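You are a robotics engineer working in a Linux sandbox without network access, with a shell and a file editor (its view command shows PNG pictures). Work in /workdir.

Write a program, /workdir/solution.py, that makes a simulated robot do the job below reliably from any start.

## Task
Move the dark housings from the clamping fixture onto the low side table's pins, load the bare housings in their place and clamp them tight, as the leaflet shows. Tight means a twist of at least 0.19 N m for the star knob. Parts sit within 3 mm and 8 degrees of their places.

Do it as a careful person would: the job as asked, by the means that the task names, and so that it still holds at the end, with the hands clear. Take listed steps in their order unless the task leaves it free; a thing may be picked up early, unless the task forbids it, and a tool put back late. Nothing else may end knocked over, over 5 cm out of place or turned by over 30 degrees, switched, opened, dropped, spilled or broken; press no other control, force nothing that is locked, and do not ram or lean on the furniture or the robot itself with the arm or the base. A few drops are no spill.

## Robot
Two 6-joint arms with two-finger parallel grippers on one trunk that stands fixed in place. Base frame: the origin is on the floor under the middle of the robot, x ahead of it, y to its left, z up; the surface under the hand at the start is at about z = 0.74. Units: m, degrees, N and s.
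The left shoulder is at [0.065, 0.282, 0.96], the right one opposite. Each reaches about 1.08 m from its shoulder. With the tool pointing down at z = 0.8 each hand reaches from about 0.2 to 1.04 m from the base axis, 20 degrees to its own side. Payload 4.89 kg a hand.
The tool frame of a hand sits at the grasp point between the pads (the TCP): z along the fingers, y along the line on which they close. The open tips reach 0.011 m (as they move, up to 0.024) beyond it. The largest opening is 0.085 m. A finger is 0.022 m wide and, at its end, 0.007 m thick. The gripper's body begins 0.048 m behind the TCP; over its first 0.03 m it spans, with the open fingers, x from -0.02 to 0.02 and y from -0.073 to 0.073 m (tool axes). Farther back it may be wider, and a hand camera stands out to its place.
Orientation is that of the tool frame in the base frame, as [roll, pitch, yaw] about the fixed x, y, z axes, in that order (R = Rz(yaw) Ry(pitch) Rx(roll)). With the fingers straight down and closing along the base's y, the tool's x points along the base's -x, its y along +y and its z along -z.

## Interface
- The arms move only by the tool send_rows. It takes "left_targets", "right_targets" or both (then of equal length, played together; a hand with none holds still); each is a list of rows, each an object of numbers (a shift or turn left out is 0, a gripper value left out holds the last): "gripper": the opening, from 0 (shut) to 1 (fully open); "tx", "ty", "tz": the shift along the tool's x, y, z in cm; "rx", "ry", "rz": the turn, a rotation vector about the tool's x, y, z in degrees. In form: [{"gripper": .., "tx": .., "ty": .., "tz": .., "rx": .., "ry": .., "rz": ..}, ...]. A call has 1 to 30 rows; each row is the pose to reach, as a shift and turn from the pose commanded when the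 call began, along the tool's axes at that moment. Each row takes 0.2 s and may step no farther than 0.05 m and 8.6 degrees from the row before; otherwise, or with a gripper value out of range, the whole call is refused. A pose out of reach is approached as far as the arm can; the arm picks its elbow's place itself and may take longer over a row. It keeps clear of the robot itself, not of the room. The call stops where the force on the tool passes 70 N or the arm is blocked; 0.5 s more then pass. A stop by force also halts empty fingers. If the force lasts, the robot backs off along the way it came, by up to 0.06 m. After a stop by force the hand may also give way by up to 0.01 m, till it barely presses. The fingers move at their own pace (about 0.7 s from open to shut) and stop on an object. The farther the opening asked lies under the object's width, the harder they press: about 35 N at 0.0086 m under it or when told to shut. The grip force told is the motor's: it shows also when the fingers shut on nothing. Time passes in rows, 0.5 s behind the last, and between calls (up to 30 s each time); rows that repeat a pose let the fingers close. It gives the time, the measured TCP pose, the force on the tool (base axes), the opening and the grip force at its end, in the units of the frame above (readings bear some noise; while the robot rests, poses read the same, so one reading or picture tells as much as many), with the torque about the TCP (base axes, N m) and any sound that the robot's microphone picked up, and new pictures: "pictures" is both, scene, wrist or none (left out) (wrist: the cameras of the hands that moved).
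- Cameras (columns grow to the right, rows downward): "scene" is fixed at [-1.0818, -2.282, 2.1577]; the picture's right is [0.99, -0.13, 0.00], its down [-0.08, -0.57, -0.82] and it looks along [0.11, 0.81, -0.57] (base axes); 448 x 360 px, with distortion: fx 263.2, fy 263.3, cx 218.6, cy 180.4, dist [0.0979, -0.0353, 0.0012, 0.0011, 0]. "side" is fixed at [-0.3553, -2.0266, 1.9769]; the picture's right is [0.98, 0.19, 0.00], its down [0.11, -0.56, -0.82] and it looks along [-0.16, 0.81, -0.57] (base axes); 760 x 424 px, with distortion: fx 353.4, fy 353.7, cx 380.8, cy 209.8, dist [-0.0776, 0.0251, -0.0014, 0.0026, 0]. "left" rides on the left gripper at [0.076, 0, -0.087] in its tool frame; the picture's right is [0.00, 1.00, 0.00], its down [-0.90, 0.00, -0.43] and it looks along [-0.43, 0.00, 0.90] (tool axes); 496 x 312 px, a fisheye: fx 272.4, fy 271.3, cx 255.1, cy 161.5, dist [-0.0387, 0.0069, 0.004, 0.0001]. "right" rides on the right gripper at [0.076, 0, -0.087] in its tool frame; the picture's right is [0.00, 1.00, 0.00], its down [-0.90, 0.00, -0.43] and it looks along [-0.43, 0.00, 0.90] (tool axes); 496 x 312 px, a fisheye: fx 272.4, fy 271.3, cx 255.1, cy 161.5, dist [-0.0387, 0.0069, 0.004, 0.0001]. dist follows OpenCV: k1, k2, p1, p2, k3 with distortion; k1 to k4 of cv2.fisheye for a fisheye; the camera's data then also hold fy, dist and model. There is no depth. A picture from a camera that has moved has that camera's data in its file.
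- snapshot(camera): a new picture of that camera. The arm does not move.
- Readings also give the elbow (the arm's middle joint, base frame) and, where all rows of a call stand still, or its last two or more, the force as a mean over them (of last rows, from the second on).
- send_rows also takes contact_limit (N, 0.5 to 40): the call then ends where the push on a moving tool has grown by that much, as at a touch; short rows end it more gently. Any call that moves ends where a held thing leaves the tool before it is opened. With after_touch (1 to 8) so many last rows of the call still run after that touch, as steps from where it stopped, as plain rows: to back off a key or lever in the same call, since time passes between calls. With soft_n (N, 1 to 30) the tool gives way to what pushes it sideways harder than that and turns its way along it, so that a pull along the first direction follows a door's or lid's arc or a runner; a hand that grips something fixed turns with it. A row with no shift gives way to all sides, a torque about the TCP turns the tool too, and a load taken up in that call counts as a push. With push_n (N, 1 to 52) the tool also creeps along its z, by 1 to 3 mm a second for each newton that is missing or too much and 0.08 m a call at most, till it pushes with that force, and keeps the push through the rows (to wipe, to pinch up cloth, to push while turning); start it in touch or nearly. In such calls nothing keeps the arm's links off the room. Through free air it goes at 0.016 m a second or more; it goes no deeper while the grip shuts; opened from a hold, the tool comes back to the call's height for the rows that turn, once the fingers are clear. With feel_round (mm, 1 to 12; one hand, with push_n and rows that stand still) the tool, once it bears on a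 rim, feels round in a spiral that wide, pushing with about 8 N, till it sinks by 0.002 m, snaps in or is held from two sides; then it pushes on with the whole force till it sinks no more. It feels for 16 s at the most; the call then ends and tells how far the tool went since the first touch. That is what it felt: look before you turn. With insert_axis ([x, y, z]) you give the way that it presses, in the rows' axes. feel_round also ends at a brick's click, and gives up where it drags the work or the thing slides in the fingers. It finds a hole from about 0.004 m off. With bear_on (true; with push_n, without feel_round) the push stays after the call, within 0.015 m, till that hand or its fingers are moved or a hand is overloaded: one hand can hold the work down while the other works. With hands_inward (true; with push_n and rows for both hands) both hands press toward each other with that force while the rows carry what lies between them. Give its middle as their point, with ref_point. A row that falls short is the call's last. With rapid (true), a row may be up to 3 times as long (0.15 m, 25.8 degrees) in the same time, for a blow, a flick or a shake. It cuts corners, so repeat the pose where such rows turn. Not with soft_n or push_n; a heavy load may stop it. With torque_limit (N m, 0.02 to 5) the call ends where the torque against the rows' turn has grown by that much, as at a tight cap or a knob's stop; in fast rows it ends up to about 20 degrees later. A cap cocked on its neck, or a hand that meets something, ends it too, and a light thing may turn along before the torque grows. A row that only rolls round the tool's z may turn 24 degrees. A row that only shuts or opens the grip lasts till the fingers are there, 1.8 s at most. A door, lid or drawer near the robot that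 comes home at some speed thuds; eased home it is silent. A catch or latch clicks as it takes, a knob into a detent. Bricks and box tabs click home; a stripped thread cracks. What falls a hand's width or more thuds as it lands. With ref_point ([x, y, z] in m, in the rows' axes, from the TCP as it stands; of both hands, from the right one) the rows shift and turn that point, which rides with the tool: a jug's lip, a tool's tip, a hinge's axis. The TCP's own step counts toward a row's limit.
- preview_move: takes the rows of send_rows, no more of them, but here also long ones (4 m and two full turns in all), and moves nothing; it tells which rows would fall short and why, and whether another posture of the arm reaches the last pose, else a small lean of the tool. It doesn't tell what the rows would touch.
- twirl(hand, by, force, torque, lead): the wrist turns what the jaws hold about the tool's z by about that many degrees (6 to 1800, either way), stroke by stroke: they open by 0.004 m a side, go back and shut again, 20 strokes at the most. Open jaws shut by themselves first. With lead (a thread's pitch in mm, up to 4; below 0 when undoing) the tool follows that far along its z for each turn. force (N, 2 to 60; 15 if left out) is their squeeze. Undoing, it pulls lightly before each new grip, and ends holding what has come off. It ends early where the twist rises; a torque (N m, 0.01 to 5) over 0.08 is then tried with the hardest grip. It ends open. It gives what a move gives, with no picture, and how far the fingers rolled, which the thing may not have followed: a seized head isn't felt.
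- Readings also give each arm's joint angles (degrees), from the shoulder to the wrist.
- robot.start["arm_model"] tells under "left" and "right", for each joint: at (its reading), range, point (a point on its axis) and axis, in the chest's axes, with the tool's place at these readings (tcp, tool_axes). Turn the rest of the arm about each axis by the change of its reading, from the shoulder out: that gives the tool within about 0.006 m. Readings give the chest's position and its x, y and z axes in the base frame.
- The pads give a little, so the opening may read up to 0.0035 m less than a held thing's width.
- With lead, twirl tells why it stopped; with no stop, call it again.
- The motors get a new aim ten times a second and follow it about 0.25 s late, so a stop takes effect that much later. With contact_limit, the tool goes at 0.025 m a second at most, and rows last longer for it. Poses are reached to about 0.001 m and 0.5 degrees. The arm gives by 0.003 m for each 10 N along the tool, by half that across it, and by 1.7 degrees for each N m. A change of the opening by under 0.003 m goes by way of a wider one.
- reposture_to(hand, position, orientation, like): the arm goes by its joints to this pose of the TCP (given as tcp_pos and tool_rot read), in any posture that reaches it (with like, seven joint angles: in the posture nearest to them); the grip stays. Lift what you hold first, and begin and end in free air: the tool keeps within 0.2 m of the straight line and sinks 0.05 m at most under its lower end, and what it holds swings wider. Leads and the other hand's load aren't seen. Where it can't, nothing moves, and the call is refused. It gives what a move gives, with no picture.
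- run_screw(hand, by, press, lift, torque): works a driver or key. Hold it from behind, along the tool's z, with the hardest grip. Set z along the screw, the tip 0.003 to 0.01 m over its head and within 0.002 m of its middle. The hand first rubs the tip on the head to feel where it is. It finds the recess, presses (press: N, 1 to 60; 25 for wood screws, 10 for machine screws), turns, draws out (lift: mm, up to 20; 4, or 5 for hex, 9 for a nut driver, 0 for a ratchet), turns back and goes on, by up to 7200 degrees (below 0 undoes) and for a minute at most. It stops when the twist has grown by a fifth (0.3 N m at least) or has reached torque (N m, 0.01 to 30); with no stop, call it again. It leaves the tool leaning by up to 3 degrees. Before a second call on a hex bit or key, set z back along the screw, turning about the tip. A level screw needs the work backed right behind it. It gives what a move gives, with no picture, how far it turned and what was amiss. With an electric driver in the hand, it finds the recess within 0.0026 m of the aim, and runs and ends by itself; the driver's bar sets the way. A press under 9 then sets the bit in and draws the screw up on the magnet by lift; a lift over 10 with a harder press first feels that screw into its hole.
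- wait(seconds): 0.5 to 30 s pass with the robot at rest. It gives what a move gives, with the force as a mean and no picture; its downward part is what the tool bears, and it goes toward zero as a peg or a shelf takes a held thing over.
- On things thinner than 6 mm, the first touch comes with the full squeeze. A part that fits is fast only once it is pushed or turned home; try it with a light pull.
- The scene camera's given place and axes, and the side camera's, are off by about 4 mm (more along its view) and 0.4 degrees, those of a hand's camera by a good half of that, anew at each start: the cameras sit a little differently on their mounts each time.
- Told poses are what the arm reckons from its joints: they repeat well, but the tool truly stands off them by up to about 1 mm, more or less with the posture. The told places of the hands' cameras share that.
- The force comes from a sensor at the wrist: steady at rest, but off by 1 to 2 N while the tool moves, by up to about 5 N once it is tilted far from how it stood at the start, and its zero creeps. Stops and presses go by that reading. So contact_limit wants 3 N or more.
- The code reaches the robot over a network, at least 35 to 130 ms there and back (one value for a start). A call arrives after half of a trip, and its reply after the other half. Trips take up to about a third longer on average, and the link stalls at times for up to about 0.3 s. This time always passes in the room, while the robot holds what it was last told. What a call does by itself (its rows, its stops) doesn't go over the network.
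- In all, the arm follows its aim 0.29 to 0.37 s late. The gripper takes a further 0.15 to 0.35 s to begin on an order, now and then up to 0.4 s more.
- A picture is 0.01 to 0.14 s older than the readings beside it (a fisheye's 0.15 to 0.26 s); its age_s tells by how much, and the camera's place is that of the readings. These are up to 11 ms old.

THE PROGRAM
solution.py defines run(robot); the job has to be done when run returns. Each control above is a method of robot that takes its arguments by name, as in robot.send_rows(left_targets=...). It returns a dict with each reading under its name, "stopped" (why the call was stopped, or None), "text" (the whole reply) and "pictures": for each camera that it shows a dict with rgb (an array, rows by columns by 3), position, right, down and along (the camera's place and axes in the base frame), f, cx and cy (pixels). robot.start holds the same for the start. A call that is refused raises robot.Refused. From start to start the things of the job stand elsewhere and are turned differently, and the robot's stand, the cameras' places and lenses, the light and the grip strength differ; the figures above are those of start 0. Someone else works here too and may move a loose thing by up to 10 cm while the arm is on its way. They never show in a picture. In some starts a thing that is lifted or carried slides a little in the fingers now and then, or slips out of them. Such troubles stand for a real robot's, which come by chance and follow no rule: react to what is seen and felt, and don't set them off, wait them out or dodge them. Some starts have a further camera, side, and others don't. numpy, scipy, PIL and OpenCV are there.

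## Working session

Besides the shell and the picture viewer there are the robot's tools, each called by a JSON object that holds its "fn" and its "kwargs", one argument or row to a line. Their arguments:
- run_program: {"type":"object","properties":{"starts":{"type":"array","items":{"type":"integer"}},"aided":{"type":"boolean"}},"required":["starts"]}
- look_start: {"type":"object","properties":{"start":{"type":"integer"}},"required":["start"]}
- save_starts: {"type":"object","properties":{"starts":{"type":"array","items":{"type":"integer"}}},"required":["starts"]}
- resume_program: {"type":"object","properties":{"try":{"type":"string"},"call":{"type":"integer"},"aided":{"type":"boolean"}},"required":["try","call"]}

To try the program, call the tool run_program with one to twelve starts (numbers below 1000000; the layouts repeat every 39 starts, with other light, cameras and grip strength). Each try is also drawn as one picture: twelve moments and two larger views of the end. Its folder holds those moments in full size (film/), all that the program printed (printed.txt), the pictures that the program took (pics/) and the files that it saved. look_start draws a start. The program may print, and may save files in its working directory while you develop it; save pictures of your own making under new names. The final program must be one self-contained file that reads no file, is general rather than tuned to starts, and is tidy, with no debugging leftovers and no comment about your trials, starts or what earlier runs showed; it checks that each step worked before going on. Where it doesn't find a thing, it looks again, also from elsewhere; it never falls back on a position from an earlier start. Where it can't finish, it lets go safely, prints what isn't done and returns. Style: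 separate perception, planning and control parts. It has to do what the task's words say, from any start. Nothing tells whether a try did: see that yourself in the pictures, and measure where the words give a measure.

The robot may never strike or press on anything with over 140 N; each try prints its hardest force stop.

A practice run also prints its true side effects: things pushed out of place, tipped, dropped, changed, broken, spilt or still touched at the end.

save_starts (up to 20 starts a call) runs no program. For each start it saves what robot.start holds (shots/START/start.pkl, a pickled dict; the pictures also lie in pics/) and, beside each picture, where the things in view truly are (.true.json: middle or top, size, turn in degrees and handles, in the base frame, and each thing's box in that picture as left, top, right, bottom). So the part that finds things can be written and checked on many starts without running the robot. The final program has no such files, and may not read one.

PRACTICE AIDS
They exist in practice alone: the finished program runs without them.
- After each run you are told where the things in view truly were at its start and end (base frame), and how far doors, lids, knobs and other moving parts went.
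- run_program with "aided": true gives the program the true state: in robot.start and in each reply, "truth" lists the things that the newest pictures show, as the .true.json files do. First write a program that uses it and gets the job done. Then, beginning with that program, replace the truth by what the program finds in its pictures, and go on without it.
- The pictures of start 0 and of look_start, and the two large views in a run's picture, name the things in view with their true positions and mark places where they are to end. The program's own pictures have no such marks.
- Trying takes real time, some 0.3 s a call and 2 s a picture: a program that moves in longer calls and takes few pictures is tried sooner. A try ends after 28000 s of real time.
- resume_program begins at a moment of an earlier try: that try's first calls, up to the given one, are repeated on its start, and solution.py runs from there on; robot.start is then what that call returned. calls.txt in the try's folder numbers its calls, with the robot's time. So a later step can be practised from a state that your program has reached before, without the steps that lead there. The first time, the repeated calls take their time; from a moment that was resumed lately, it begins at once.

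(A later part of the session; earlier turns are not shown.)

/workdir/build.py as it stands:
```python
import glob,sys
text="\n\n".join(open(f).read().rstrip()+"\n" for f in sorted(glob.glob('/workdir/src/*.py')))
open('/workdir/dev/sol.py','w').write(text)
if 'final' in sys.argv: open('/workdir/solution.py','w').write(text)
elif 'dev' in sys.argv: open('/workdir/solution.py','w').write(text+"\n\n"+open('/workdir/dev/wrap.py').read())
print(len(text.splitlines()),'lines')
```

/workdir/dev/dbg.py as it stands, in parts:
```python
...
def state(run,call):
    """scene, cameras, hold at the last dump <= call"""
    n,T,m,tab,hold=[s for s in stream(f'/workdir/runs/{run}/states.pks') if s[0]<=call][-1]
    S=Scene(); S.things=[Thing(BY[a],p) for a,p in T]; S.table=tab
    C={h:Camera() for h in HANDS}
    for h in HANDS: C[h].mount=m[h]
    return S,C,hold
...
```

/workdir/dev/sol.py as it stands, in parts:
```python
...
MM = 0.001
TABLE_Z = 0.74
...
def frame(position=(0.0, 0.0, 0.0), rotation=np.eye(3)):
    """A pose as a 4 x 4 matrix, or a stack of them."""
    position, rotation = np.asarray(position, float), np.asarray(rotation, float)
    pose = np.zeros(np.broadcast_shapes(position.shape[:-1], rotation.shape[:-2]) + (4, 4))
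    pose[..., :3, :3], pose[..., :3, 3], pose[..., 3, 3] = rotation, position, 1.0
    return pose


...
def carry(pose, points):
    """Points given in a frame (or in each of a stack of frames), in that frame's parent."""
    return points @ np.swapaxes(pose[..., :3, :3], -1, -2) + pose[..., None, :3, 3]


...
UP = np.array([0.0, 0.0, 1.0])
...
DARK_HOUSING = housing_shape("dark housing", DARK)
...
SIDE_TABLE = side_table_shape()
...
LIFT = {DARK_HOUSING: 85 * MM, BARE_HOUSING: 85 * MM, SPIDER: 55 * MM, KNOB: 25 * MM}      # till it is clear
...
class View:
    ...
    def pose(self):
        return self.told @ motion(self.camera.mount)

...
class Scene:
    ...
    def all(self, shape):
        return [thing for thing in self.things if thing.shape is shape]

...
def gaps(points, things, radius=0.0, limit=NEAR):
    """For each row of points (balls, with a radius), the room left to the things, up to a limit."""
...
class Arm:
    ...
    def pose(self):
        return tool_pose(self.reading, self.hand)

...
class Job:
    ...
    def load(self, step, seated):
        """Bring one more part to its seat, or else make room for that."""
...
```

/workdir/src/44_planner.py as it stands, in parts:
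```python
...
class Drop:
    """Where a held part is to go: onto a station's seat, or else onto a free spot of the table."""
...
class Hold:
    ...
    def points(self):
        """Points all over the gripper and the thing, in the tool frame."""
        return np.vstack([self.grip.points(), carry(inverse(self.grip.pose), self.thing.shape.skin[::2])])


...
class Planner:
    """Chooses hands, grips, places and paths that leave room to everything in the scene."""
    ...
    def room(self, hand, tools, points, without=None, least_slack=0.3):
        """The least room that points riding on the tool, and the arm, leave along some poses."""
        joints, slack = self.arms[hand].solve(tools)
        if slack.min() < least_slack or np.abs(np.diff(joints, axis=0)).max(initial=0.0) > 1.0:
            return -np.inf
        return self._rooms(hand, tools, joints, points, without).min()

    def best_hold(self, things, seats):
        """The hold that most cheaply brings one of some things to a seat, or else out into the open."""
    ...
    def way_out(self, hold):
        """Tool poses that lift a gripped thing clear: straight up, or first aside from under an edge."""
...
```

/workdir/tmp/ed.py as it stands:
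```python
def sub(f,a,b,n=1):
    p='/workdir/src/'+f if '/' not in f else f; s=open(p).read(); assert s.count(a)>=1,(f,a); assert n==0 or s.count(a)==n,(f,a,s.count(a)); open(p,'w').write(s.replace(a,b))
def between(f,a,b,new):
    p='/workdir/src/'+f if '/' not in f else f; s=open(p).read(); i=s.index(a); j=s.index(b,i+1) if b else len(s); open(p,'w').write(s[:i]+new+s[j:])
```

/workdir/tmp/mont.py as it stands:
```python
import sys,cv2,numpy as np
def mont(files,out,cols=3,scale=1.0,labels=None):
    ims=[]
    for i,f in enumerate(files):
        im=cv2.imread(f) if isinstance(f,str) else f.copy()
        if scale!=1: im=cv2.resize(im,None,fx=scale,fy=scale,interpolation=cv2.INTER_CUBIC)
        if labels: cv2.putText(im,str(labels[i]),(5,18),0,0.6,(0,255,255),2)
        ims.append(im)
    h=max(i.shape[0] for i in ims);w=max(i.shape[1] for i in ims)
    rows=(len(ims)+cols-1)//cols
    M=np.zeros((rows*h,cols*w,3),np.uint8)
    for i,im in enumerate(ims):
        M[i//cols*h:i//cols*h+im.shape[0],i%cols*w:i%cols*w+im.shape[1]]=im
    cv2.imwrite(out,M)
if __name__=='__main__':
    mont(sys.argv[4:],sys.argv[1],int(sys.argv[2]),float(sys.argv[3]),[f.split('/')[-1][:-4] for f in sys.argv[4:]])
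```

{"fn": "run_program", "kwargs": {
  "starts": [70001,70002,70003,70004,70005,70006,70007,70008,70009,70010,70011,70012]
}}

```text
start 70001: the program ran to its end; ended at 992 s after 380 calls; force stops 0; side effects: none; picture: runs/025_start70001/film.png
truly, at the start (base frame, m): small bare housing middle [0.684, -0.092, 0.782], turned -47.0 degrees; small dark housing middle [0.462, -0.427, 0.782], turned -138.0 degrees; small bare housing middle [0.495, 0.062, 0.782], turned -13.0 degrees; small dark housing middle [0.427, -0.288, 0.782], turned 100.0 degrees; small bare housing middle [0.542, -0.067, 0.782], turned 4.0 degrees; small dark housing middle [0.435, -0.172, 0.782], turned 132.0 degrees; small bare housing middle [0.513, 0.198, 0.782], turned -65.0 degrees; small dark housing middle [0.7, -0.309, 0.79], turned 28.0 degrees; clamp spider middle [0.76, 0.225, 0.75], turned -51.0 degrees; star knob middle [0.667, -0.743, 0.75], turned -77.0 degrees
truly, at the end (base frame, m): small bare housing middle [0.625, -0.302, 0.808], turned -90.0 degrees; small dark housing middle [0.643, -0.593, 0.851], turned -90.0 degrees; small bare housing middle [0.525, -0.302, 0.808], turned -90.0 degrees; small dark housing middle [0.547, -0.593, 0.851], turned -90.0 degrees; small bare housing middle [0.525, -0.198, 0.808], turned 90.0 degrees; small dark housing middle [0.643, -0.475, 0.851], turned -90.0 degrees; small bare housing middle [0.625, -0.198, 0.808], turned 90.0 degrees; small dark housing middle [0.547, -0.475, 0.851], turned -90.0 degrees; clamp spider middle [0.575, -0.25, 0.86], turned -90.0 degrees; star knob middle [0.575, -0.25, 0.88], turned -30.0 degrees
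Trouble: the dark housing is caught.
Trouble: the dark housing is caught.
Trouble: the spider isn't where it was expected.
Done: all parts are seated, and the star knob has borne a twist of 0.38 N m.

start 70002: the program ran to its end; ended at 871 s after 324 calls; force stops 0; side effects: none; picture: runs/025_start70002/film.png
truly, at the start (base frame, m): small bare housing middle [0.817, -0.061, 0.782], turned 126.0 degrees; small dark housing middle [0.823, -0.319, 0.782], turned -102.0 degrees; small bare housing middle [0.874, 0.147, 0.782], turned 100.0 degrees; small dark housing middle [0.832, -0.469, 0.782], turned -121.0 degrees; small bare housing middle [0.501, -0.058, 0.782], turned 133.0 degrees; small dark housing middle [0.548, -0.266, 0.782], turned -90.0 degrees; small bare housing middle [0.639, 0.057, 0.782], turned -10.0 degrees; small dark housing middle [0.53, -0.396, 0.782], turned -165.0 degrees; clamp spider middle [0.721, 0.246, 0.75], turned -31.0 degrees; star knob middle [0.619, -0.684, 0.75], turned -74.0 degrees
truly, at the end (base frame, m): small bare housing middle [0.625, -0.252, 0.808], turned -90.0 degrees; small dark housing middle [0.743, -0.425, 0.851], turned -90.0 degrees; small bare housing middle [0.625, -0.148, 0.808], turned 90.0 degrees; small dark housing middle [0.743, -0.543, 0.851], turned -90.0 degrees; small bare housing middle [0.725, -0.148, 0.808], turned 90.0 degrees; small dark housing middle [0.647, -0.543, 0.851], turned -90.0 degrees; small bare housing middle [0.725, -0.252, 0.808], turned -90.0 degrees; small dark housing middle [0.647, -0.425, 0.851], turned -90.0 degrees; clamp spider middle [0.675, -0.2, 0.86], turned -90.0 degrees; star knob middle [0.675, -0.2, 0.88], turned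 -70.0 degrees
Trouble: the dark housing isn't where it was expected.
Done: all parts are seated, and the star knob has borne a twist of 0.38 N m.

start 70003: the program ran to its end; ended at 813 s after 312 calls; force stops 0; side effects: none; picture: runs/025_start70003/film.png
truly, at the start (base frame, m): small bare housing middle [0.834, -0.114, 0.782], turned -8.0 degrees; small dark housing middle [0.529, -0.408, 0.782], turned -136.0 degrees; small bare housing middle [0.785, 0.012, 0.782], turned 60.0 degrees; small dark housing middle [0.818, -0.398, 0.789], turned 156.0 degrees; small bare housing middle [0.529, -0.046, 0.782], turned 34.0 degrees; small dark housing middle [0.844, -0.236, 0.782], turned 40.0 degrees; small bare housing middle [0.551, -0.249, 0.782], turned -93.0 degrees; small dark housing middle [0.669, -0.197, 0.796], turned -55.0 degrees; clamp spider middle [0.522, 0.171, 0.75], turned -158.0 degrees; star knob middle [0.874, -0.577, 0.75], turned -106.0 degrees
truly, at the end (base frame, m): small bare housing middle [0.625, -0.352, 0.808], turned -90.0 degrees; small dark housing middle [0.743, -0.525, 0.851], turned -90.0 degrees; small bare housing middle [0.725, -0.248, 0.808], turned 90.0 degrees; small dark housing middle [0.744, -0.643, 0.851], turned -90.0 degrees; small bare housing middle [0.725, -0.352, 0.808], turned -90.0 degrees; small dark housing middle [0.647, -0.643, 0.851], turned -90.0 degrees; small bare housing middle [0.625, -0.248, 0.808], turned 90.0 degrees; small dark housing middle [0.647, -0.525, 0.851], turned -90.0 degrees; clamp spider middle [0.675, -0.299, 0.86], turned 180.0 degrees; star knob middle [0.675, -0.3, 0.88], turned -130.0 degrees
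Done: all parts are seated, and the star knob has borne a twist of 0.38 N m.

start 70004: the program ran to its end; ended at 967 s after 353 calls; force stops 0; side effects: none; picture: runs/025_start70004/film.png
truly, at the start (base frame, m): small bare housing middle [0.729, -0.011, 0.782], turned 171.0 degrees; small dark housing middle [0.43, -0.137, 0.782], turned 50.0 degrees; small bare housing middle [0.653, 0.122, 0.782], turned -97.0 degrees; small dark housing middle [0.707, -0.162, 0.79], turned 15.0 degrees; small bare housing middle [0.448, 0.254, 0.782], turned -135.0 degrees; small dark housing middle [0.525, -0.098, 0.808], turned 90.0 degrees; small bare housing middle [0.51, 0.029, 0.782], turned -143.0 degrees; small dark housing middle [0.749, -0.319, 0.782], turned -25.0 degrees; clamp spider middle [0.669, 0.334, 0.75], turned 146.0 degrees; star knob middle [0.551, -0.674, 0.75], turned 67.0 degrees
truly, at the end (base frame, m): small bare housing middle [0.625, -0.098, 0.808], turned 90.0 degrees; small dark housing middle [0.547, -0.375, 0.851], turned -90.0 degrees; small bare housing middle [0.625, -0.202, 0.808], turned -90.0 degrees; small dark housing middle [0.643, -0.375, 0.851], turned -90.0 degrees; small bare housing middle [0.525, -0.098, 0.808], turned 90.0 degrees; small dark housing middle [0.643, -0.493, 0.851], turned -90.0 degrees; small bare housing middle [0.525, -0.201, 0.808], turned -90.0 degrees; small dark housing middle [0.547, -0.493, 0.851], turned -90.0 degrees; clamp spider middle [0.575, -0.15, 0.86], turned 90.0 degrees; star knob middle [0.575, -0.15, 0.88], turned 130.0 degrees
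Trouble: the bare housing isn't where it was expected.
Done: all parts are seated, and the star knob has borne a twist of 0.38 N m.

start 70005: the program ran to its end; ended at 986 s after 363 calls; force stops 0; side effects: none; picture: runs/025_start70005/film.png
truly, at the start (base frame, m): small bare housing middle [0.74, 0.067, 0.782], turned -169.0 degrees; small dark housing middle [0.737, -0.34, 0.782], turned 125.0 degrees; small bare housing middle [0.734, 0.215, 0.782], turned 136.0 degrees; small dark housing middle [0.446, -0.266, 0.782], turned 91.0 degrees; small bare housing middle [0.707, -0.061, 0.782], turned -129.0 degrees; small dark housing middle [0.438, 0.011, 0.782], turned -105.0 degrees; small bare housing middle [0.571, 0.086, 0.782], turned 130.0 degrees; small dark housing middle [0.58, -0.184, 0.796], turned -95.0 degrees; clamp spider middle [0.508, 0.292, 0.75], turned -136.0 degrees; star knob middle [0.515, -0.628, 0.75], turned 131.0 degrees; leaflet middle [0.911, -0.069, 0.873], turned -88.0 degrees
truly, at the end (base frame, m): small bare housing middle [0.525, -0.152, 0.808], turned -90.0 degrees; small dark housing middle [0.547, -0.325, 0.851], turned -90.0 degrees; small bare housing middle [0.525, -0.048, 0.808], turned 90.0 degrees; small dark housing middle [0.547, -0.443, 0.851], turned -90.0 degrees; small bare housing middle [0.625, -0.152, 0.808], turned -90.0 degrees; small dark housing middle [0.643, -0.325, 0.851], turned -89.0 degrees; small bare housing middle [0.625, -0.048, 0.808], turned 90.0 degrees; small dark housing middle [0.643, -0.443, 0.851], turned -90.0 degrees; clamp spider middle [0.575, -0.1, 0.86], turned -180.0 degrees; star knob middle [0.575, -0.1, 0.88], turned 130.0 degrees
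Trouble: the dark housing isn't where it was expected.
Trouble: the right hand didn't get through: stopped in row 5 (right hand): the held thing left the tool; the commanded pose is now the measured one.
Done: all parts are seated, and the star knob has borne a twist of 0.38 N m.

start 70006: the program ran to its end; ended at 855 s after 309 calls; force stops 0; side effects: none; picture: runs/025_start70006/film.png
truly, at the start (base frame, m): small bare housing middle [0.746, -0.105, 0.782], turned -138.0 degrees; small dark housing middle [0.455, -0.413, 0.782], turned 42.0 degrees; small bare housing middle [0.633, 0.031, 0.782], turned -81.0 degrees; small dark housing middle [0.442, -0.166, 0.79], turned 12.0 degrees; small bare housing middle [0.578, -0.09, 0.782], turned 4.0 degrees; small dark housing middle [0.711, -0.278, 0.782], turned 68.0 degrees; small bare housing middle [0.542, 0.166, 0.782], turned 7.0 degrees; small dark housing middle [0.748, -0.46, 0.782], turned 36.0 degrees; clamp spider middle [0.798, 0.123, 0.75], turned -87.0 degrees; star knob middle [0.781, -0.568, 0.75], turned 130.0 degrees; leaflet middle [0.914, -0.3, 0.873], turned -90.0 degrees
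truly, at the end (base frame, m): small bare housing middle [0.625, -0.198, 0.808], turned 90.0 degrees; small dark housing middle [0.643, -0.475, 0.851], turned -90.0 degrees; small bare housing middle [0.625, -0.302, 0.808], turned -90.0 degrees; small dark housing middle [0.547, -0.474, 0.851], turned -90.0 degrees; small bare housing middle [0.525, -0.198, 0.808], turned 90.0 degrees; small dark housing middle [0.547, -0.593, 0.851], turned -90.0 degrees; small bare housing middle [0.525, -0.302, 0.808], turned -90.0 degrees; small dark housing middle [0.643, -0.593, 0.851], turned -90.0 degrees; clamp spider middle [0.575, -0.25, 0.86], turned -90.0 degrees; star knob middle [0.575, -0.25, 0.88], turned 130.0 degrees
Done: all parts are seated, and the star knob has borne a twist of 0.38 N m.

start 70007: the program ran to its end; ended at 962 s after 350 calls; force stops 0; side effects: none; picture: runs/025_start70007/film.png
truly, at the start (base frame, m): small bare housing middle [0.79, 0.033, 0.782], turned -135.0 degrees; small dark housing middle [0.626, -0.137, 0.796], turned -125.0 degrees; small bare housing middle [0.597, 0.221, 0.782], turned -30.0 degrees; small dark housing middle [0.794, -0.402, 0.782], turned -111.0 degrees; small bare housing middle [0.67, -0.025, 0.782], turned 179.0 degrees; small dark housing middle [0.634, -0.334, 0.795], turned -29.0 degrees; small bare housing middle [0.619, 0.073, 0.782], turned 4.0 degrees; small dark housing middle [0.488, -0.013, 0.782], turned -96.0 degrees; clamp spider middle [0.767, 0.24, 0.75], turned 156.0 degrees; star knob middle [0.682, -0.685, 0.75], turned -178.0 degrees
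truly, at the end (base frame, m): small bare housing middle [0.575, -0.252, 0.808], turned -90.0 degrees; small dark housing middle [0.693, -0.543, 0.851], turned -90.0 degrees; small bare housing middle [0.675, -0.252, 0.808], turned -90.0 degrees; small dark housing middle [0.597, -0.425, 0.851], turned -90.0 degrees; small bare housing middle [0.675, -0.148, 0.808], turned 90.0 degrees; small dark housing middle [0.597, -0.543, 0.851], turned -90.0 degrees; small bare housing middle [0.575, -0.148, 0.808], turned 91.0 degrees; small dark housing middle [0.694, -0.425, 0.851], turned -90.0 degrees; clamp spider middle [0.625, -0.2, 0.86], turned 90.0 degrees; star knob middle [0.625, -0.2, 0.88], turned -90.0 degrees
Trouble: the right hand didn't get through: stopped in row 11 (right hand): the held thing left the tool; the commanded pose is now the measured one.
Trouble: the bare housing isn't where it was expected.
Done: all parts are seated, and the star knob has borne a twist of 0.38 N m.

start 70008: the program ran to its end; ended at 932 s after 351 calls; force stops 0; side effects: none; picture: runs/025_start70008/film.png
truly, at the start (base frame, m): small bare housing middle [0.876, -0.168, 0.782], turned -112.0 degrees; small dark housing middle [0.886, -0.312, 0.782], turned -51.0 degrees; small bare housing middle [0.949, 0.02, 0.782], turned 105.0 degrees; small dark housing middle [0.576, -0.353, 0.782], turned -1.0 degrees; small bare housing middle [0.786, -0.053, 0.782], turned 23.0 degrees; small dark housing middle [0.577, -0.129, 0.782], turned -46.0 degrees; small bare housing middle [0.721, 0.048, 0.782], turned 164.0 degrees; small dark housing middle [0.675, -0.302, 0.808], turned -90.0 degrees; clamp spider middle [0.856, 0.181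, 0.75], turned 6.0 degrees; star knob middle [0.539, -0.721, 0.75], turned -176.0 degrees
truly, at the end (base frame, m): small bare housing middle [0.775, -0.302, 0.808], turned -90.0 degrees; small dark housing middle [0.697, -0.593, 0.851], turned -90.0 degrees; small bare housing middle [0.675, -0.198, 0.808], turned 90.0 degrees; small dark housing middle [0.793, -0.475, 0.851], turned -90.0 degrees; small bare housing middle [0.675, -0.302, 0.808], turned -90.0 degrees; small dark housing middle [0.793, -0.593, 0.851], turned -90.0 degrees; small bare housing middle [0.775, -0.198, 0.808], turned 91.0 degrees; small dark housing middle [0.697, -0.475, 0.851], turned -90.0 degrees; clamp spider middle [0.725, -0.25, 0.86], turned 0.0 degrees; star knob middle [0.725, -0.25, 0.88], turned -160.0 degrees
Trouble: the dark housing isn't where it was expected.
Done: all parts are seated, and the star knob has borne a twist of 0.38 N m.

start 70009: the program ran to its end; ended at 998 s after 395 calls; force stops 0; side effects: none; picture: runs/025_start70009/film.png
truly, at the start (base frame, m): small bare housing middle [0.873, -0.032, 0.782], turned -59.0 degrees; small dark housing middle [0.855, -0.185, 0.782], turned -56.0 degrees; small bare housing middle [0.995, 0.02, 0.782], turned -57.0 degrees; small dark housing middle [0.638, -0.237, 0.796], turned 95.0 degrees; small bare housing middle [0.735, -0.095, 0.782], turned 174.0 degrees; small dark housing middle [0.626, 0.057, 0.782], turned 14.0 degrees; small bare housing middle [0.612, -0.063, 0.782], turned -169.0 degrees; small dark housing middle [0.9, -0.409, 0.782], turned 47.0 degrees; clamp spider middle [0.809, 0.211, 0.75], turned -30.0 degrees; star knob middle [0.775, -0.75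, 0.75], turned -72.0 degrees
truly, at the end (base frame, m): small bare housing middle [0.675, -0.302, 0.808], turned -90.0 degrees; small dark housing middle [0.793, -0.475, 0.851], turned -90.0 degrees; small bare housing middle [0.675, -0.198, 0.808], turned 90.0 degrees; small dark housing middle [0.697, -0.593, 0.851], turned -90.0 degrees; small bare housing middle [0.775, -0.198, 0.808], turned 90.0 degrees; small dark housing middle [0.793, -0.593, 0.851], turned -90.0 degrees; small bare housing middle [0.775, -0.302, 0.808], turned -90.0 degrees; small dark housing middle [0.697, -0.475, 0.851], turned -90.0 degrees; clamp spider middle [0.725, -0.25, 0.86], turned -90.0 degrees; star knob middle [0.725, -0.25, 0.88], turned 0.0 degrees
Trouble: the fingers shut to 20 mm on the spider.
Done: all parts are seated, and the star knob has borne a twist of 0.38 N m.

start 70010: the program ran to its end; ended at 1111 s after 403 calls; force stops 0; side effects: none; picture: runs/025_start70010/film.png
truly, at the start (base frame, m): small bare housing middle [0.774, -0.015, 0.782], turned 65.0 degrees; small dark housing middle [0.725, -0.206, 0.766], turned -94.0 degrees; small bare housing middle [0.648, 0.051, 0.782], turned -180.0 degrees; small dark housing middle [0.58, -0.169, 0.796], turned 109.0 degrees; small bare housing middle [0.627, -0.035, 0.782], turned -6.0 degrees; small dark housing middle [0.45, -0.166, 0.789], turned -68.0 degrees; small bare housing middle [0.481, -0.022, 0.782], turned -46.0 degrees; small dark housing middle [0.451, -0.418, 0.782], turned 100.0 degrees; clamp spider middle [0.551, 0.253, 0.75], turned 119.0 degrees; star knob middle [0.731, -0.711, 0.75], turned 172.0 degrees
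truly, at the end (base frame, m): small bare housing middle [0.625, -0.198, 0.808], turned 90.0 degrees; small dark housing middle [0.643, -0.593, 0.851], turned -90.0 degrees; small bare housing middle [0.525, -0.198, 0.808], turned 90.0 degrees; small dark housing middle [0.547, -0.593, 0.851], turned -90.0 degrees; small bare housing middle [0.525, -0.302, 0.808], turned -90.0 degrees; small dark housing middle [0.643, -0.475, 0.851], turned -90.0 degrees; small bare housing middle [0.625, -0.302, 0.808], turned -90.0 degrees; small dark housing middle [0.547, -0.475, 0.851], turned -90.0 degrees; clamp spider middle [0.575, -0.25, 0.86], turned 90.0 degrees; star knob middle [0.575, -0.25, 0.88], turned -170.0 degrees
Trouble: the bare housing isn't where it was expected.
Done: all parts are seated, and the star knob has borne a twist of 0.38 N m.

start 70011: the program ran to its end; ended at 887 s after 308 calls; force stops 0; side effects: none; picture: runs/025_start70011/film.png
truly, at the start (base frame, m): small bare housing middle [0.773, -0.159, 0.782], turned -11.0 degrees; small dark housing middle [0.659, 0.08, 0.782], turned -105.0 degrees; small bare housing middle [0.794, 0.029, 0.782], turned -10.0 degrees; small dark housing middle [0.772, -0.303, 0.782], turned -62.0 degrees; small bare housing middle [0.824, 0.199, 0.782], turned 73.0 degrees; small dark housing middle [0.517, -0.425, 0.782], turned 154.0 degrees; small bare housing middle [0.533, -0.022, 0.782], turned 124.0 degrees; small dark housing middle [0.489, -0.164, 0.782], turned 68.0 degrees; clamp spider middle [0.615, 0.235, 0.75], turned 130.0 degrees; star knob middle [0.526, -0.713, 0.75], turned -53.0 degrees
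truly, at the end (base frame, m): small bare housing middle [0.575, -0.148, 0.808], turned 90.0 degrees; small dark housing middle [0.693, -0.543, 0.851], turned -90.0 degrees; small bare housing middle [0.675, -0.252, 0.808], turned -90.0 degrees; small dark housing middle [0.693, -0.425, 0.851], turned -90.0 degrees; small bare housing middle [0.575, -0.252, 0.808], turned -90.0 degrees; small dark housing middle [0.597, -0.425, 0.851], turned -90.0 degrees; small bare housing middle [0.675, -0.148, 0.808], turned 90.0 degrees; small dark housing middle [0.597, -0.543, 0.851], turned -90.0 degrees; clamp spider middle [0.625, -0.2, 0.86], turned 90.0 degrees; star knob middle [0.625, -0.2, 0.88], turned 40.0 degrees
Done: all parts are seated, and the star knob has borne a twist of 0.38 N m.

start 70012: the program ran to its end; ended at 929 s after 327 calls; force stops 0; side effects: none; picture: runs/025_start70012/film.png
truly, at the start (base frame, m): small bare housing middle [0.708, 0.005, 0.782], turned 90.0 degrees; small dark housing middle [0.625, -0.048, 0.808], turned 90.0 degrees; small bare housing middle [0.775, 0.139, 0.782], turned -151.0 degrees; small dark housing middle [0.446, -0.287, 0.782], turned -15.0 degrees; small bare housing middle [0.615, 0.089, 0.782], turned 176.0 degrees; small dark housing middle [0.525, -0.048, 0.808], turned 90.0 degrees; small bare housing middle [0.423, -0.124, 0.782], turned 80.0 degrees; small dark housing middle [0.525, -0.152, 0.808], turned -90.0 degrees; clamp spider middle [0.619, 0.343, 0.75], turned 130.0 degrees; star knob middle [0.752, -0.195, 0.75], turned -48.0 degrees
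truly, at the end (base frame, m): small bare housing middle [0.625, -0.048, 0.808], turned 90.0 degrees; small dark housing middle [0.547, -0.325, 0.851], turned -90.0 degrees; small bare housing middle [0.525, -0.152, 0.808], turned -90.0 degrees; small dark housing middle [0.547, -0.443, 0.851], turned -90.0 degrees; small bare housing middle [0.525, -0.048, 0.808], turned 90.0 degrees; small dark housing middle [0.643, -0.443, 0.851], turned -90.0 degrees; small bare housing middle [0.625, -0.152, 0.808], turned -90.0 degrees; small dark housing middle [0.643, -0.325, 0.851], turned -90.0 degrees; clamp spider middle [0.575, -0.1, 0.86], turned 90.0 degrees; star knob middle [0.575, -0.1, 0.88], turned -10.0 degrees
Trouble: the dark housing isn't where it was expected.
Done: all parts are seated, and the star knob has borne a twist of 0.38 N m.
```

View /workdir/runs/025_start70001/film.png

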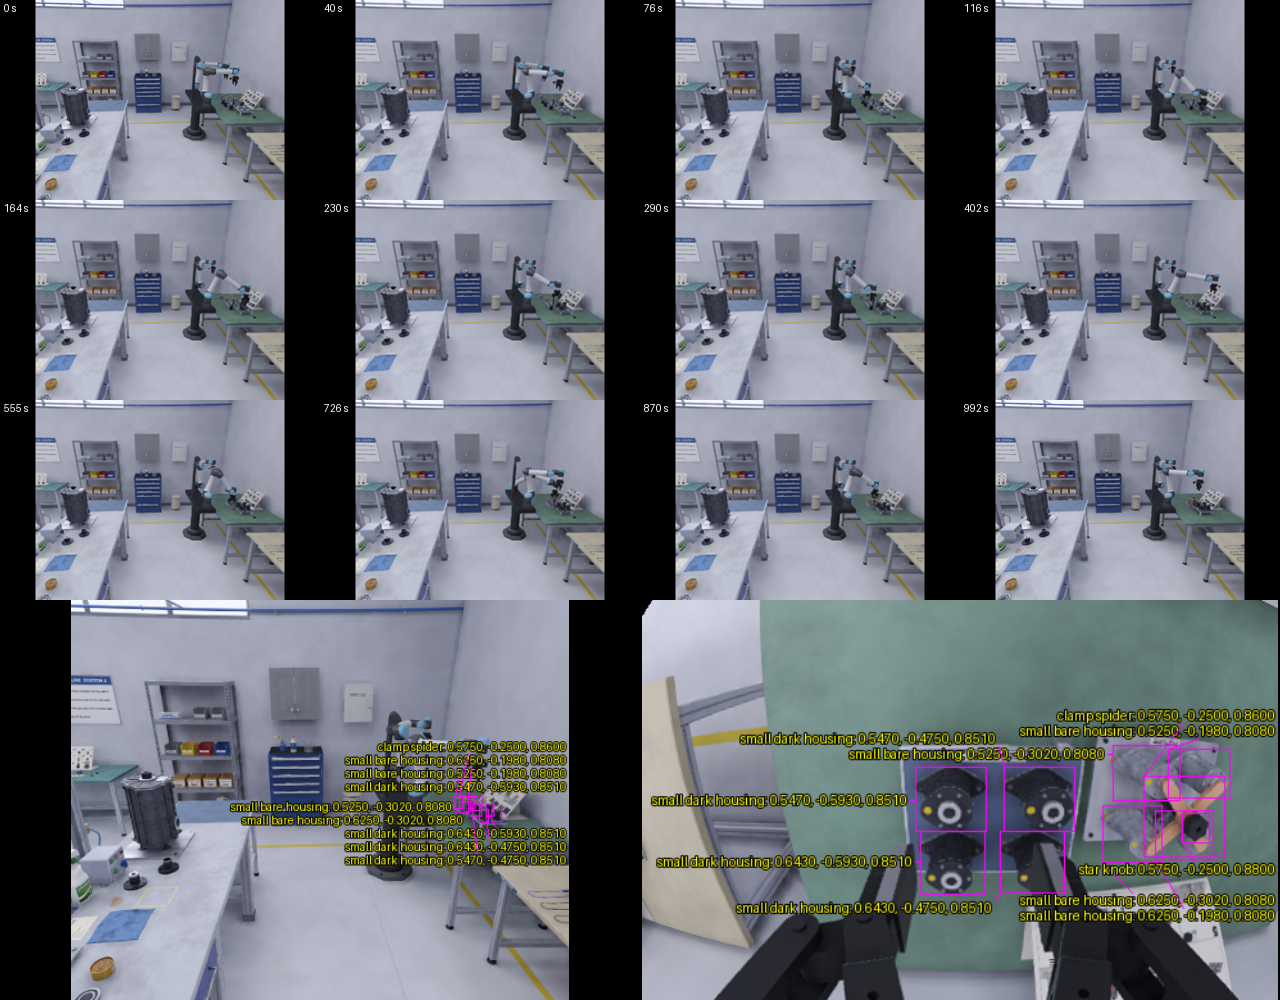

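```bash
cd /workdir; ls runs/025_start70001; ls runs/025_start70001/pics | head -5; ls runs/025_start70001/pics | wc -l; cat runs/025_start70001/printed.txt; sed -n 1,5p runs/025_start70001/calls.txt; grep -n wait runs/025_start70001/calls.txt runs/025_start70009/calls.txt; grep -h "caught" runs/*/dev.txt | wc -l; grep -l "caught" runs/*/dev.txt
```

```text
calls.txt
film
film.png
pics
printed.txt
solution.py
000_left.json
000_left.png
000_right.json
000_right.png
000_scene.json
194
Trouble: the dark housing is caught.
Trouble: the dark housing is caught.
Trouble: the spider isn't where it was expected.
Done: all parts are seated, and the star knob has borne a twist of 0.38 N m.
1 3.2 s send_rows
2 6.3 s send_rows
3 7.2 s send_rows
4 11.0 s send_rows
5 11.8 s send_rows
runs/025_start70001/calls.txt:117:117 260.6 s wait
runs/025_start70001/calls.txt:140:140 316.0 s wait
runs/025_start70001/calls.txt:305:305 663.3 s wait
runs/025_start70009/calls.txt:318:318 669.7 s wait
3
runs/016_start1054/dev.txt
runs/016_start1058/dev.txt
```

```bash
cd /workdir; ls runs/025_start70001/pics | grep png | sed -n 1,200p | tr '\n' ' ' | cut -c1-900; echo; sed -n 105,118p runs/025_start70001/calls.txt | tr '\n' ';'; echo; ls runs/025_start70009/pics | grep png | tail -32 | tr '\n' ' '; sed -n 306,320p runs/025_start70009/calls.txt | tr '\n' ';'; cat runs/025_start70001/pics/003_right.json | head -c 600
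```

```text
000_left.png 000_right.png 000_scene.png 000_side.png 004_right.png 006_right.png 009_right.png 012_right.png 014_right.png 017_right.png 020_right.png 025_left.png 027_left.png 030_left.png 039_right.png 041_right.png 050_right.png 055_right.png 058_right.png 066_right.png 071_right.png 074_right.png 082_right.png 088_right.png 090_right.png 099_right.png 102_right.png 105_right.png 112_right.png 118_right.png 120_right.png 128_right.png 134_right.png 136_right.png 151_right.png 155_right.png 157_right.png 161_right.png 163_right.png 176_right.png 180_right.png 182_right.png 186_right.png 189_right.png 196_right.png 200_right.png 202_right.png 210_right.png 214_right.png 218_right.png 220_right.png 223_right.png 225_right.png 232_right.png 236_right.png 238_right.png 246_right.png 251_right.png 253_right.png 260_right.png 264_right.png 266_right.png 274_right.png 278_right.png 280_right

105 234.4 s send_rows;106 235.3 s send_rows;107 238.5 s send_rows;108 239.4 s send_rows;109 240.4 s send_rows;110 243.9 s send_rows;111 246.0 s send_rows;112 248.9 s send_rows;113 250.5 s send_rows;114 253.6 s send_rows;115 255.0 s send_rows;116 257.5 s send_rows;117 260.6 s wait;118 264.3 s send_rows;
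292_right.png 298_right.png 304_right.png 306_right.png 313_right.png 316_right.png 320_right.png 324_right.png 331_left.png 333_left.png 339_left.png 343_left.png 349_left.png 358_right.png 360_right.png 374_left.png 377_left.png 381_left.png 389_right.png 391_right.png 396_right.png 399_right.png 401_right.png 408_right.png 414_right.png 416_right.png 421_right.png 426_right.png 428_right.png 433_right.png 435_right.png 437_right.png 306 644.5 s send_rows;307 647.6 s send_rows;308 650.6 s send_rows;309 651.9 s send_rows;310 652.7 s send_rows;311 655.6 s send_rows;312 656.4 s send_rows;313 657.4 s send_rows;314 660.6 s send_rows;315 662.2 s send_rows;316 664.2 s send_rows;317 666.7 s send_rows;318 669.7 s wait;319 671.0 s send_rows;320 674.1 s send_rows;cat: runs/025_start70001/pics/003_right.json: No such file or directory
```

```bash
cd /workdir; python3 build.py dev
```

```text
1945 lines
```

{"fn": "run_program", "kwargs": {
  "starts": [70001,70009],
  "aided": true
}}

```text
start 70001: the program ran to its end; ended at 924 s after 358 calls; force stops 0; side effects: none; picture: runs/026_start70001/film.png
truly, at the start (base frame, m): small bare housing middle [0.684, -0.092, 0.782], turned -47.0 degrees; small dark housing middle [0.462, -0.427, 0.782], turned -138.0 degrees; small bare housing middle [0.495, 0.062, 0.782], turned -13.0 degrees; small dark housing middle [0.427, -0.288, 0.782], turned 100.0 degrees; small bare housing middle [0.542, -0.067, 0.782], turned 4.0 degrees; small dark housing middle [0.435, -0.172, 0.782], turned 132.0 degrees; small bare housing middle [0.513, 0.198, 0.782], turned -65.0 degrees; small dark housing middle [0.7, -0.309, 0.79], turned 28.0 degrees; clamp spider middle [0.76, 0.225, 0.75], turned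 -51.0 degrees; star knob middle [0.667, -0.743, 0.75], turned -77.0 degrees
truly, at the end (base frame, m): small bare housing middle [0.625, -0.302, 0.808], turned -90.0 degrees; small dark housing middle [0.643, -0.593, 0.851], turned -90.0 degrees; small bare housing middle [0.525, -0.198, 0.808], turned 90.0 degrees; small dark housing middle [0.547, -0.593, 0.851], turned -90.0 degrees; small bare housing middle [0.525, -0.302, 0.808], turned -90.0 degrees; small dark housing middle [0.643, -0.475, 0.851], turned -90.0 degrees; small bare housing middle [0.625, -0.198, 0.808], turned 90.0 degrees; small dark housing middle [0.547, -0.475, 0.851], turned -90.0 degrees; clamp spider middle [0.575, -0.25, 0.86], turned -90.0 degrees; star knob middle [0.575, -0.25, 0.88], turned -70.0 degrees
Trouble: the dark housing is caught.
Trouble: the dark housing is caught.
Done: all parts are seated, and the star knob has borne a twist of 0.38 N m.
cpu 54s

start 70009: the program ran to its end; ended at 932 s after 371 calls; force stops 0; side effects: none; picture: runs/026_start70009/film.png
truly, at the start (base frame, m): small bare housing middle [0.873, -0.032, 0.782], turned -59.0 degrees; small dark housing middle [0.855, -0.185, 0.782], turned -56.0 degrees; small bare housing middle [0.995, 0.02, 0.782], turned -57.0 degrees; small dark housing middle [0.638, -0.237, 0.796], turned 95.0 degrees; small bare housing middle [0.735, -0.095, 0.782], turned 174.0 degrees; small dark housing middle [0.626, 0.057, 0.782], turned 14.0 degrees; small bare housing middle [0.612, -0.063, 0.782], turned -169.0 degrees; small dark housing middle [0.9, -0.409, 0.782], turned 47.0 degrees; clamp spider middle [0.809, 0.211, 0.75], turned -30.0 degrees; star knob middle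 [0.775, -0.75, 0.75], turned -72.0 degrees
truly, at the end (base frame, m): small bare housing middle [0.675, -0.302, 0.808], turned -89.0 degrees; small dark housing middle [0.793, -0.475, 0.851], turned -89.0 degrees; small bare housing middle [0.675, -0.198, 0.808], turned 90.0 degrees; small dark housing middle [0.697, -0.475, 0.851], turned -90.0 degrees; small bare housing middle [0.775, -0.198, 0.808], turned 90.0 degrees; small dark housing middle [0.793, -0.593, 0.851], turned -90.0 degrees; small bare housing middle [0.775, -0.302, 0.808], turned -90.0 degrees; small dark housing middle [0.697, -0.593, 0.851], turned -90.0 degrees; clamp spider middle [0.725, -0.25, 0.86], turned -90.0 degrees; star knob middle [0.725, -0.25, 0.88], turned -70.0 degrees
Done: all parts are seated, and the star knob has borne a twist of 0.38 N m.
cpu 54s
```

```bash
cd /workdir; cp final_v1.py solution.py; md5sum solution.py; grep -B12 -A3 "caught" runs/026_start70001/dev.txt | cut -c1-200 | head -60; grep -A3 "PICK" runs/026_start70001/dev.txt | grep "PICK" | head -7 | cut -c1-160
```

```text
db7b12d6f4d62bf8221c1b8c77ab9aae  solution.py
[80 182s]   confirm dark housing (0.7018 -0.3093 0.7915) yaw 28.0 lean 11.9 fit 0.57 ERR [ 1.8 -0.3  1.5] dyaw -0.0 lean 11.9/13
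[86 195s]   grip yaw-0.0 tilt0.3 at[-2.9 -0.1 53.4] sp22 w 49.2 edge 0.67 ERR [ 2.4 -0.1  1. ] dyaw -0.0 lean 11.9/12
[90 204s]  SEAT [ 0.5484 -0.4752  0.809 ] station [ 0.5964 -0.5321]
[91 205s]   grip yaw0.3 tilt0.5 at[-1.6 -1.3 53.4] sp22 w 49.2 edge 0.62 ERR [ 1.8 -0.8  1.1] dyaw -0.4 lean 0.1/0
[93 210s]   grip yaw0.1 tilt0.2 at[-1.9 -1.6 53.3] sp22 w 49.2 edge 0.58 ERR [ 1.7 -1.4  0.7] dyaw 0.3 lean 0.2/0
[95 215s]   stop stopped in row 12 (right hand): the force on the tool changed by as mu [0.5473, -0.4744, 0.8633] F [0.4, 0.7, -1.9] T [-0.1, 0.01, 0.03]
[95 215s]   seated; station [ 0.5962 -0.5332]
[100 223s]   confirm dark housing (0.5487 -0.4761 0.8523) yaw -90.0 lean 0.7 fit 0.61 ERR [ 1.7 -1.1  1.3] dyaw 0.0 lean 0.7/0
[100 223s] PICK right dark housing (0.4629 -0.4283 0.7820) yaw -139.0 lean 0.0 yaw135.0 tilt0.0 at[ 3.3 -5.  53. ] sp22
[103 230s]   confirm dark housing (0.4629 -0.4277 0.7820) yaw -138.3 lean 0.0 fit 0.49 ERR [ 0.9 -0.7  0. ] dyaw -0.3 lean 0.0/0
[105 234s]   confirm dark housing (0.4633 -0.4276 0.7820) yaw -138.5 lean 0.0 fit 0.48 ERR [ 1.3 -0.6  0. ] dyaw -0.5 lean 0.0/0
[110 245s]   stop stopped in row 5 (right hand): the force on the tool changed by as muc [0.457, -0.4257, 0.843] F [-0.8, 1.6, -2.5] T [-0.21, -0.07, 0.01]
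[113 252s] !! pick the dark housing is caught
[113 252s] RECOVER
[123 274s] LOOKED [ 0.46 -0.43] missing []
[123 274s] PICK right dark housing (0.4633 -0.4276 0.7820) yaw -138.5 lean 0.0 yaw-30.0 tilt0.0 at[-2.  0. 53.] sp22
[126 281s]   confirm dark housing (0.4630 -0.4269 0.7820) yaw -139.6 lean 0.0 fit 0.48 ERR [ 1.  -0.9  0. ] dyaw 0.4 lean 0.0/0
[128 285s]   confirm dark housing (0.4630 -0.4269 0.7820) yaw -139.8 lean 0.0 fit 0.49 ERR [ 1.  -0.9  0. ] dyaw 0.2 lean 0.0/0
[133 296s]   stop stopped in row 5 (right hand): the force on the tool changed by as muc [0.4646, -0.4254, 0.8408] F [-0.8, 1.1, -5.5] T [-0.14, -0.1, 0.03]
[136 302s] !! pick the dark housing is caught
[136 302s] RECOVER
[146 328s] LOOKED [ 0.46 -0.43] missing []
[146 328s] PICK right dark housing (0.4630 -0.4269 0.7820) yaw -139.8 lean 0.0 yaw135.0 tilt0.0 at[ 3.3 -5.  53. ] sp22
[23 48s] PICK right dark housing (0.4283 -0.2885 0.7820) yaw 99.5 lean 0.0 yaw-0.0 tilt0.0 at[-2.  0. 53.] sp22
[50 121s] PICK right dark housing (0.4362 -0.1719 0.7820) yaw 131.2 lean 0.0 yaw180.0 tilt0.0 at[-2.  0. 53.] sp22
[75 172s] PICK right dark housing (0.7013 -0.3099 0.7901) yaw 27.4 lean 11.8 yaw-0.0 tilt0.0 at[-2.  0. 53.] sp22
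[100 223s] PICK right dark housing (0.4629 -0.4283 0.7820) yaw -139.0 lean 0.0 yaw135.0 tilt0.0 at[ 3.3 -5.  53. ] sp22
[123 274s] PICK right dark housing (0.4633 -0.4276 0.7820) yaw -138.5 lean 0.0 yaw-30.0 tilt0.0 at[-2.  0. 53.] sp22
[146 328s] PICK right dark housing (0.4630 -0.4269 0.7820) yaw -139.8 lean 0.0 yaw135.0 tilt0.0 at[ 3.3 -5.  53. ] sp22
[180 403s] PICK right bare housing (0.6852 -0.0929 0.7820) yaw -46.7 lean 0.0 yaw-0.0 tilt0.0 at[-2.  0. 53.] sp22
```

```bash
cd /workdir; python3 - <<'E'
import sys,cv2,json; sys.path+=['/workdir/tmp']
from mont import mont
N=['349_left','358_right','360_right','374_left','389_right','391_right']
ims=[cv2.imread(f'runs/025_start70009/pics/{n}.png') for n in N]
for n in N: print(n,json.load(open(f'runs/025_start70009/pics/{n}.json')).get('position'))
mont(ims,'/workdir/tmp/a.png',3,labels=N)
E
```

```text
349_left [0.7173, 0.1238, 0.9493]
358_right [0.642, -0.0076, 0.9497]
360_right [0.6414, -0.0095, 0.9057]
374_left [0.5054, 0.0602, 1.1567]
389_right [0.7397, 0.0692, 0.9511]
391_right [0.7392, 0.0675, 0.9059]
```

View /workdir/tmp/a.png

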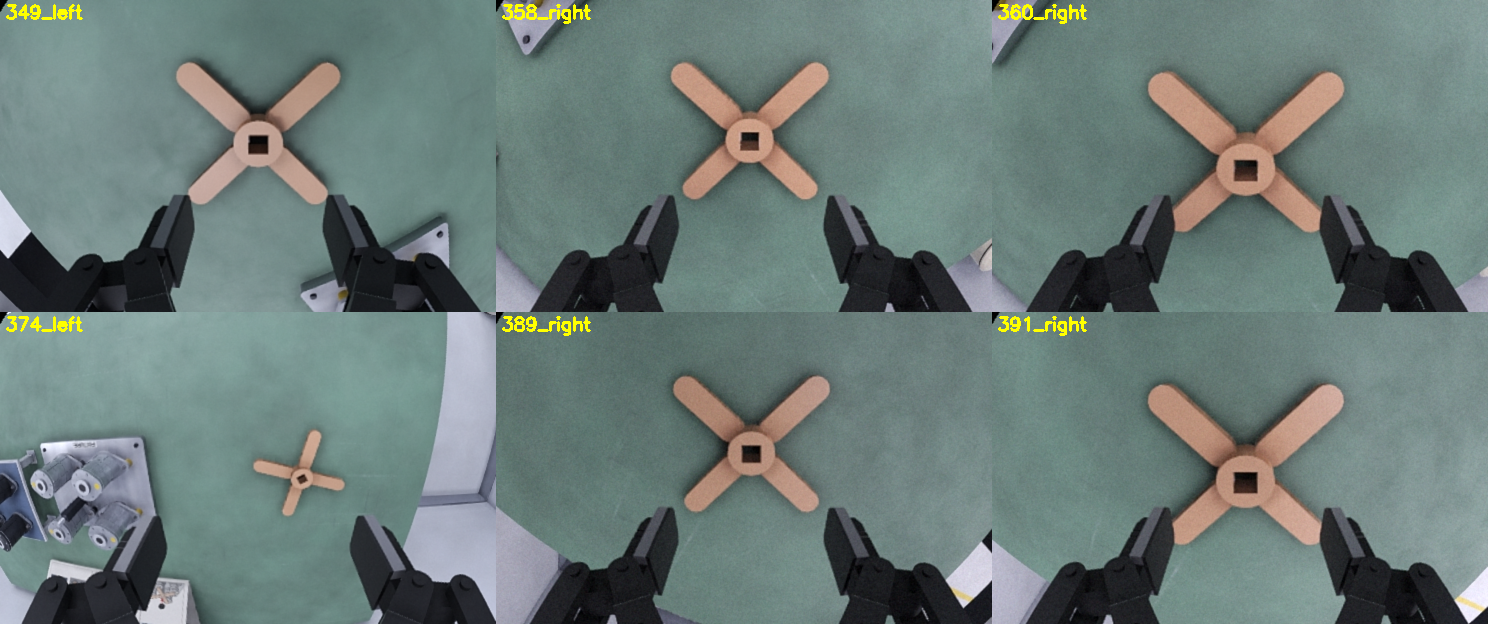

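```bash
cd /workdir; python3 - <<'E'
import sys; sys.path.insert(0,'tmp')
from ed import *
between('44_planner.py','    def way_out(self, hold):','    def best_drop','''    def way_out(self, hold):
        """Tool poses that lift a gripped thing clear: straight up, or first aside from under an edge."""
        asides = [(0.0, 0.0)] + [(far * np.cos(way), far * np.sin(way)) for far in (12 * MM, 25 * MM, 40 * MM)
                                 for way in np.radians(np.arange(0, 360, 45))]
        skin, others = carry(hold.thing.pose, hold.thing.shape.skin), self.scene.others(hold.thing)
        at_rest = np.array([gaps(skin, [other]) for other in others])
        on_table = skin[:, 2].min() < TABLE_Z + 3 * MM
        for wanted, aside in itertools.product((6 * MM, 3 * MM) if on_table else (3 * MM,), asides):
            way = np.array([(0, 0, 0), (0, 0, 3 * MM), (*aside, 3 * MM), (*aside, 85 * MM)])
            moves = np.vstack([np.linspace(start, end, 2 + int(np.linalg.norm(end - start) / (4 * MM)))
                               for start, end in zip(way, way[1:])])
            least, tools = np.minimum(at_rest, wanted) - 1.5 * MM, frame(moves[::3]) @ hold.tool
            if (all(gaps(skin + moves[:, None], [other]).min() > room for other, room in zip(others, least))
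                    and self.room(hold.hand, tools, hold.grip.points(), hold.thing) > wanted / 3):
                return frame([*way[:-1], (*aside, LIFT[hold.thing.shape])]) @ hold.tool
        return None

''')
E
python3 build.py; cat > tmp/t32.py <<'E'
import sys,re; sys.path+=['/workdir/dev']
from dbg import *
start=pickle.load(open('/workdir/shots/0/start.pkl','rb'))
run='026_start70001'
for n in (100,123,146):
    S,C,hold=state(run,n); P=Planner(S,start); st=S.all(SIDE_TABLE)[0]
    seats=[Drop(st.pose@s,station=st) for s in SIDE_TABLE.seats if not any(np.linalg.norm(t.pose[:3,3]-(st.pose@s)[:3,3])<.01 for t in S.things)]
    t=[t for t in S.all(DARK_HOUSING) if t.pose[2,3]<.79][0]; h=P.best_hold([t],seats); w=P.way_out(h)
    skin=carry(t.pose,t.shape.skin); up=np.linspace(0,.085,40)[:,None]*UP; d=(w[2]-w[0])[:3,3]*(1,1,0)
    print(n,'aside',(d*1e3).round(),'rest',gaps(skin,[st]).round(4),'straight',gaps(skin+up[:,None],[st]).min().round(4),'chosen',gaps(skin+d+up[:,None],[st]).min().round(4))
E
export OMP_NUM_THREADS=1 OPENBLAS_NUM_THREADS=1; python3 tmp/t32.py; (python3 tmp/t9.py 1015 1016 1017 1021 1022 1029 1030 1033 > tmp/o1 2>&1 & python3 tmp/t9.py 1035 1037 1044 1048 22 24 4 5 > tmp/o2 2>&1; wait); cat tmp/o1 tmp/o2 | grep "moves\|STUCK\|aside [1-9]" | cut -c1-190; awk 'length>120{print FILENAME": "FNR}' src/*.py
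```

```text
1947 lines
100 aside [0. 0. 0.] rest 0.0006 straight 0.0006 chosen 0.0006
123 aside [0. 0. 0.] rest 0.0002 straight 0.0002 chosen 0.0002
146 aside [0. 0. 0.] rest 0.0002 straight 0.0002 chosen 0.0002
1015 10 moves 13s
1016 10 moves 15s
1017 11 moves 9s
1021 10 moves 11s
1022 11 moves 9s
1029 13 moves 11s
    bare housing  (0.9501  0.0161 0.7820) yaw  -65.0 lean  0.0 left yaw-15 tilt30 z84 sp22 lean30->30 cost 9.8 seat aside 12  2.3s
1030 10 moves 7s
1033 11 moves 7s
1035 9 moves 11s
    STUCK dark housing ['dark housing  (0.4745 -0.1228 0.7665) yaw   73.7 lean 91.4']
1037 14 moves 11s
1044 11 moves 8s
1048 10 moves 8s
22 13 moves 13s
24 12 moves 10s
4 12 moves 12s
5 12 moves 8s
```

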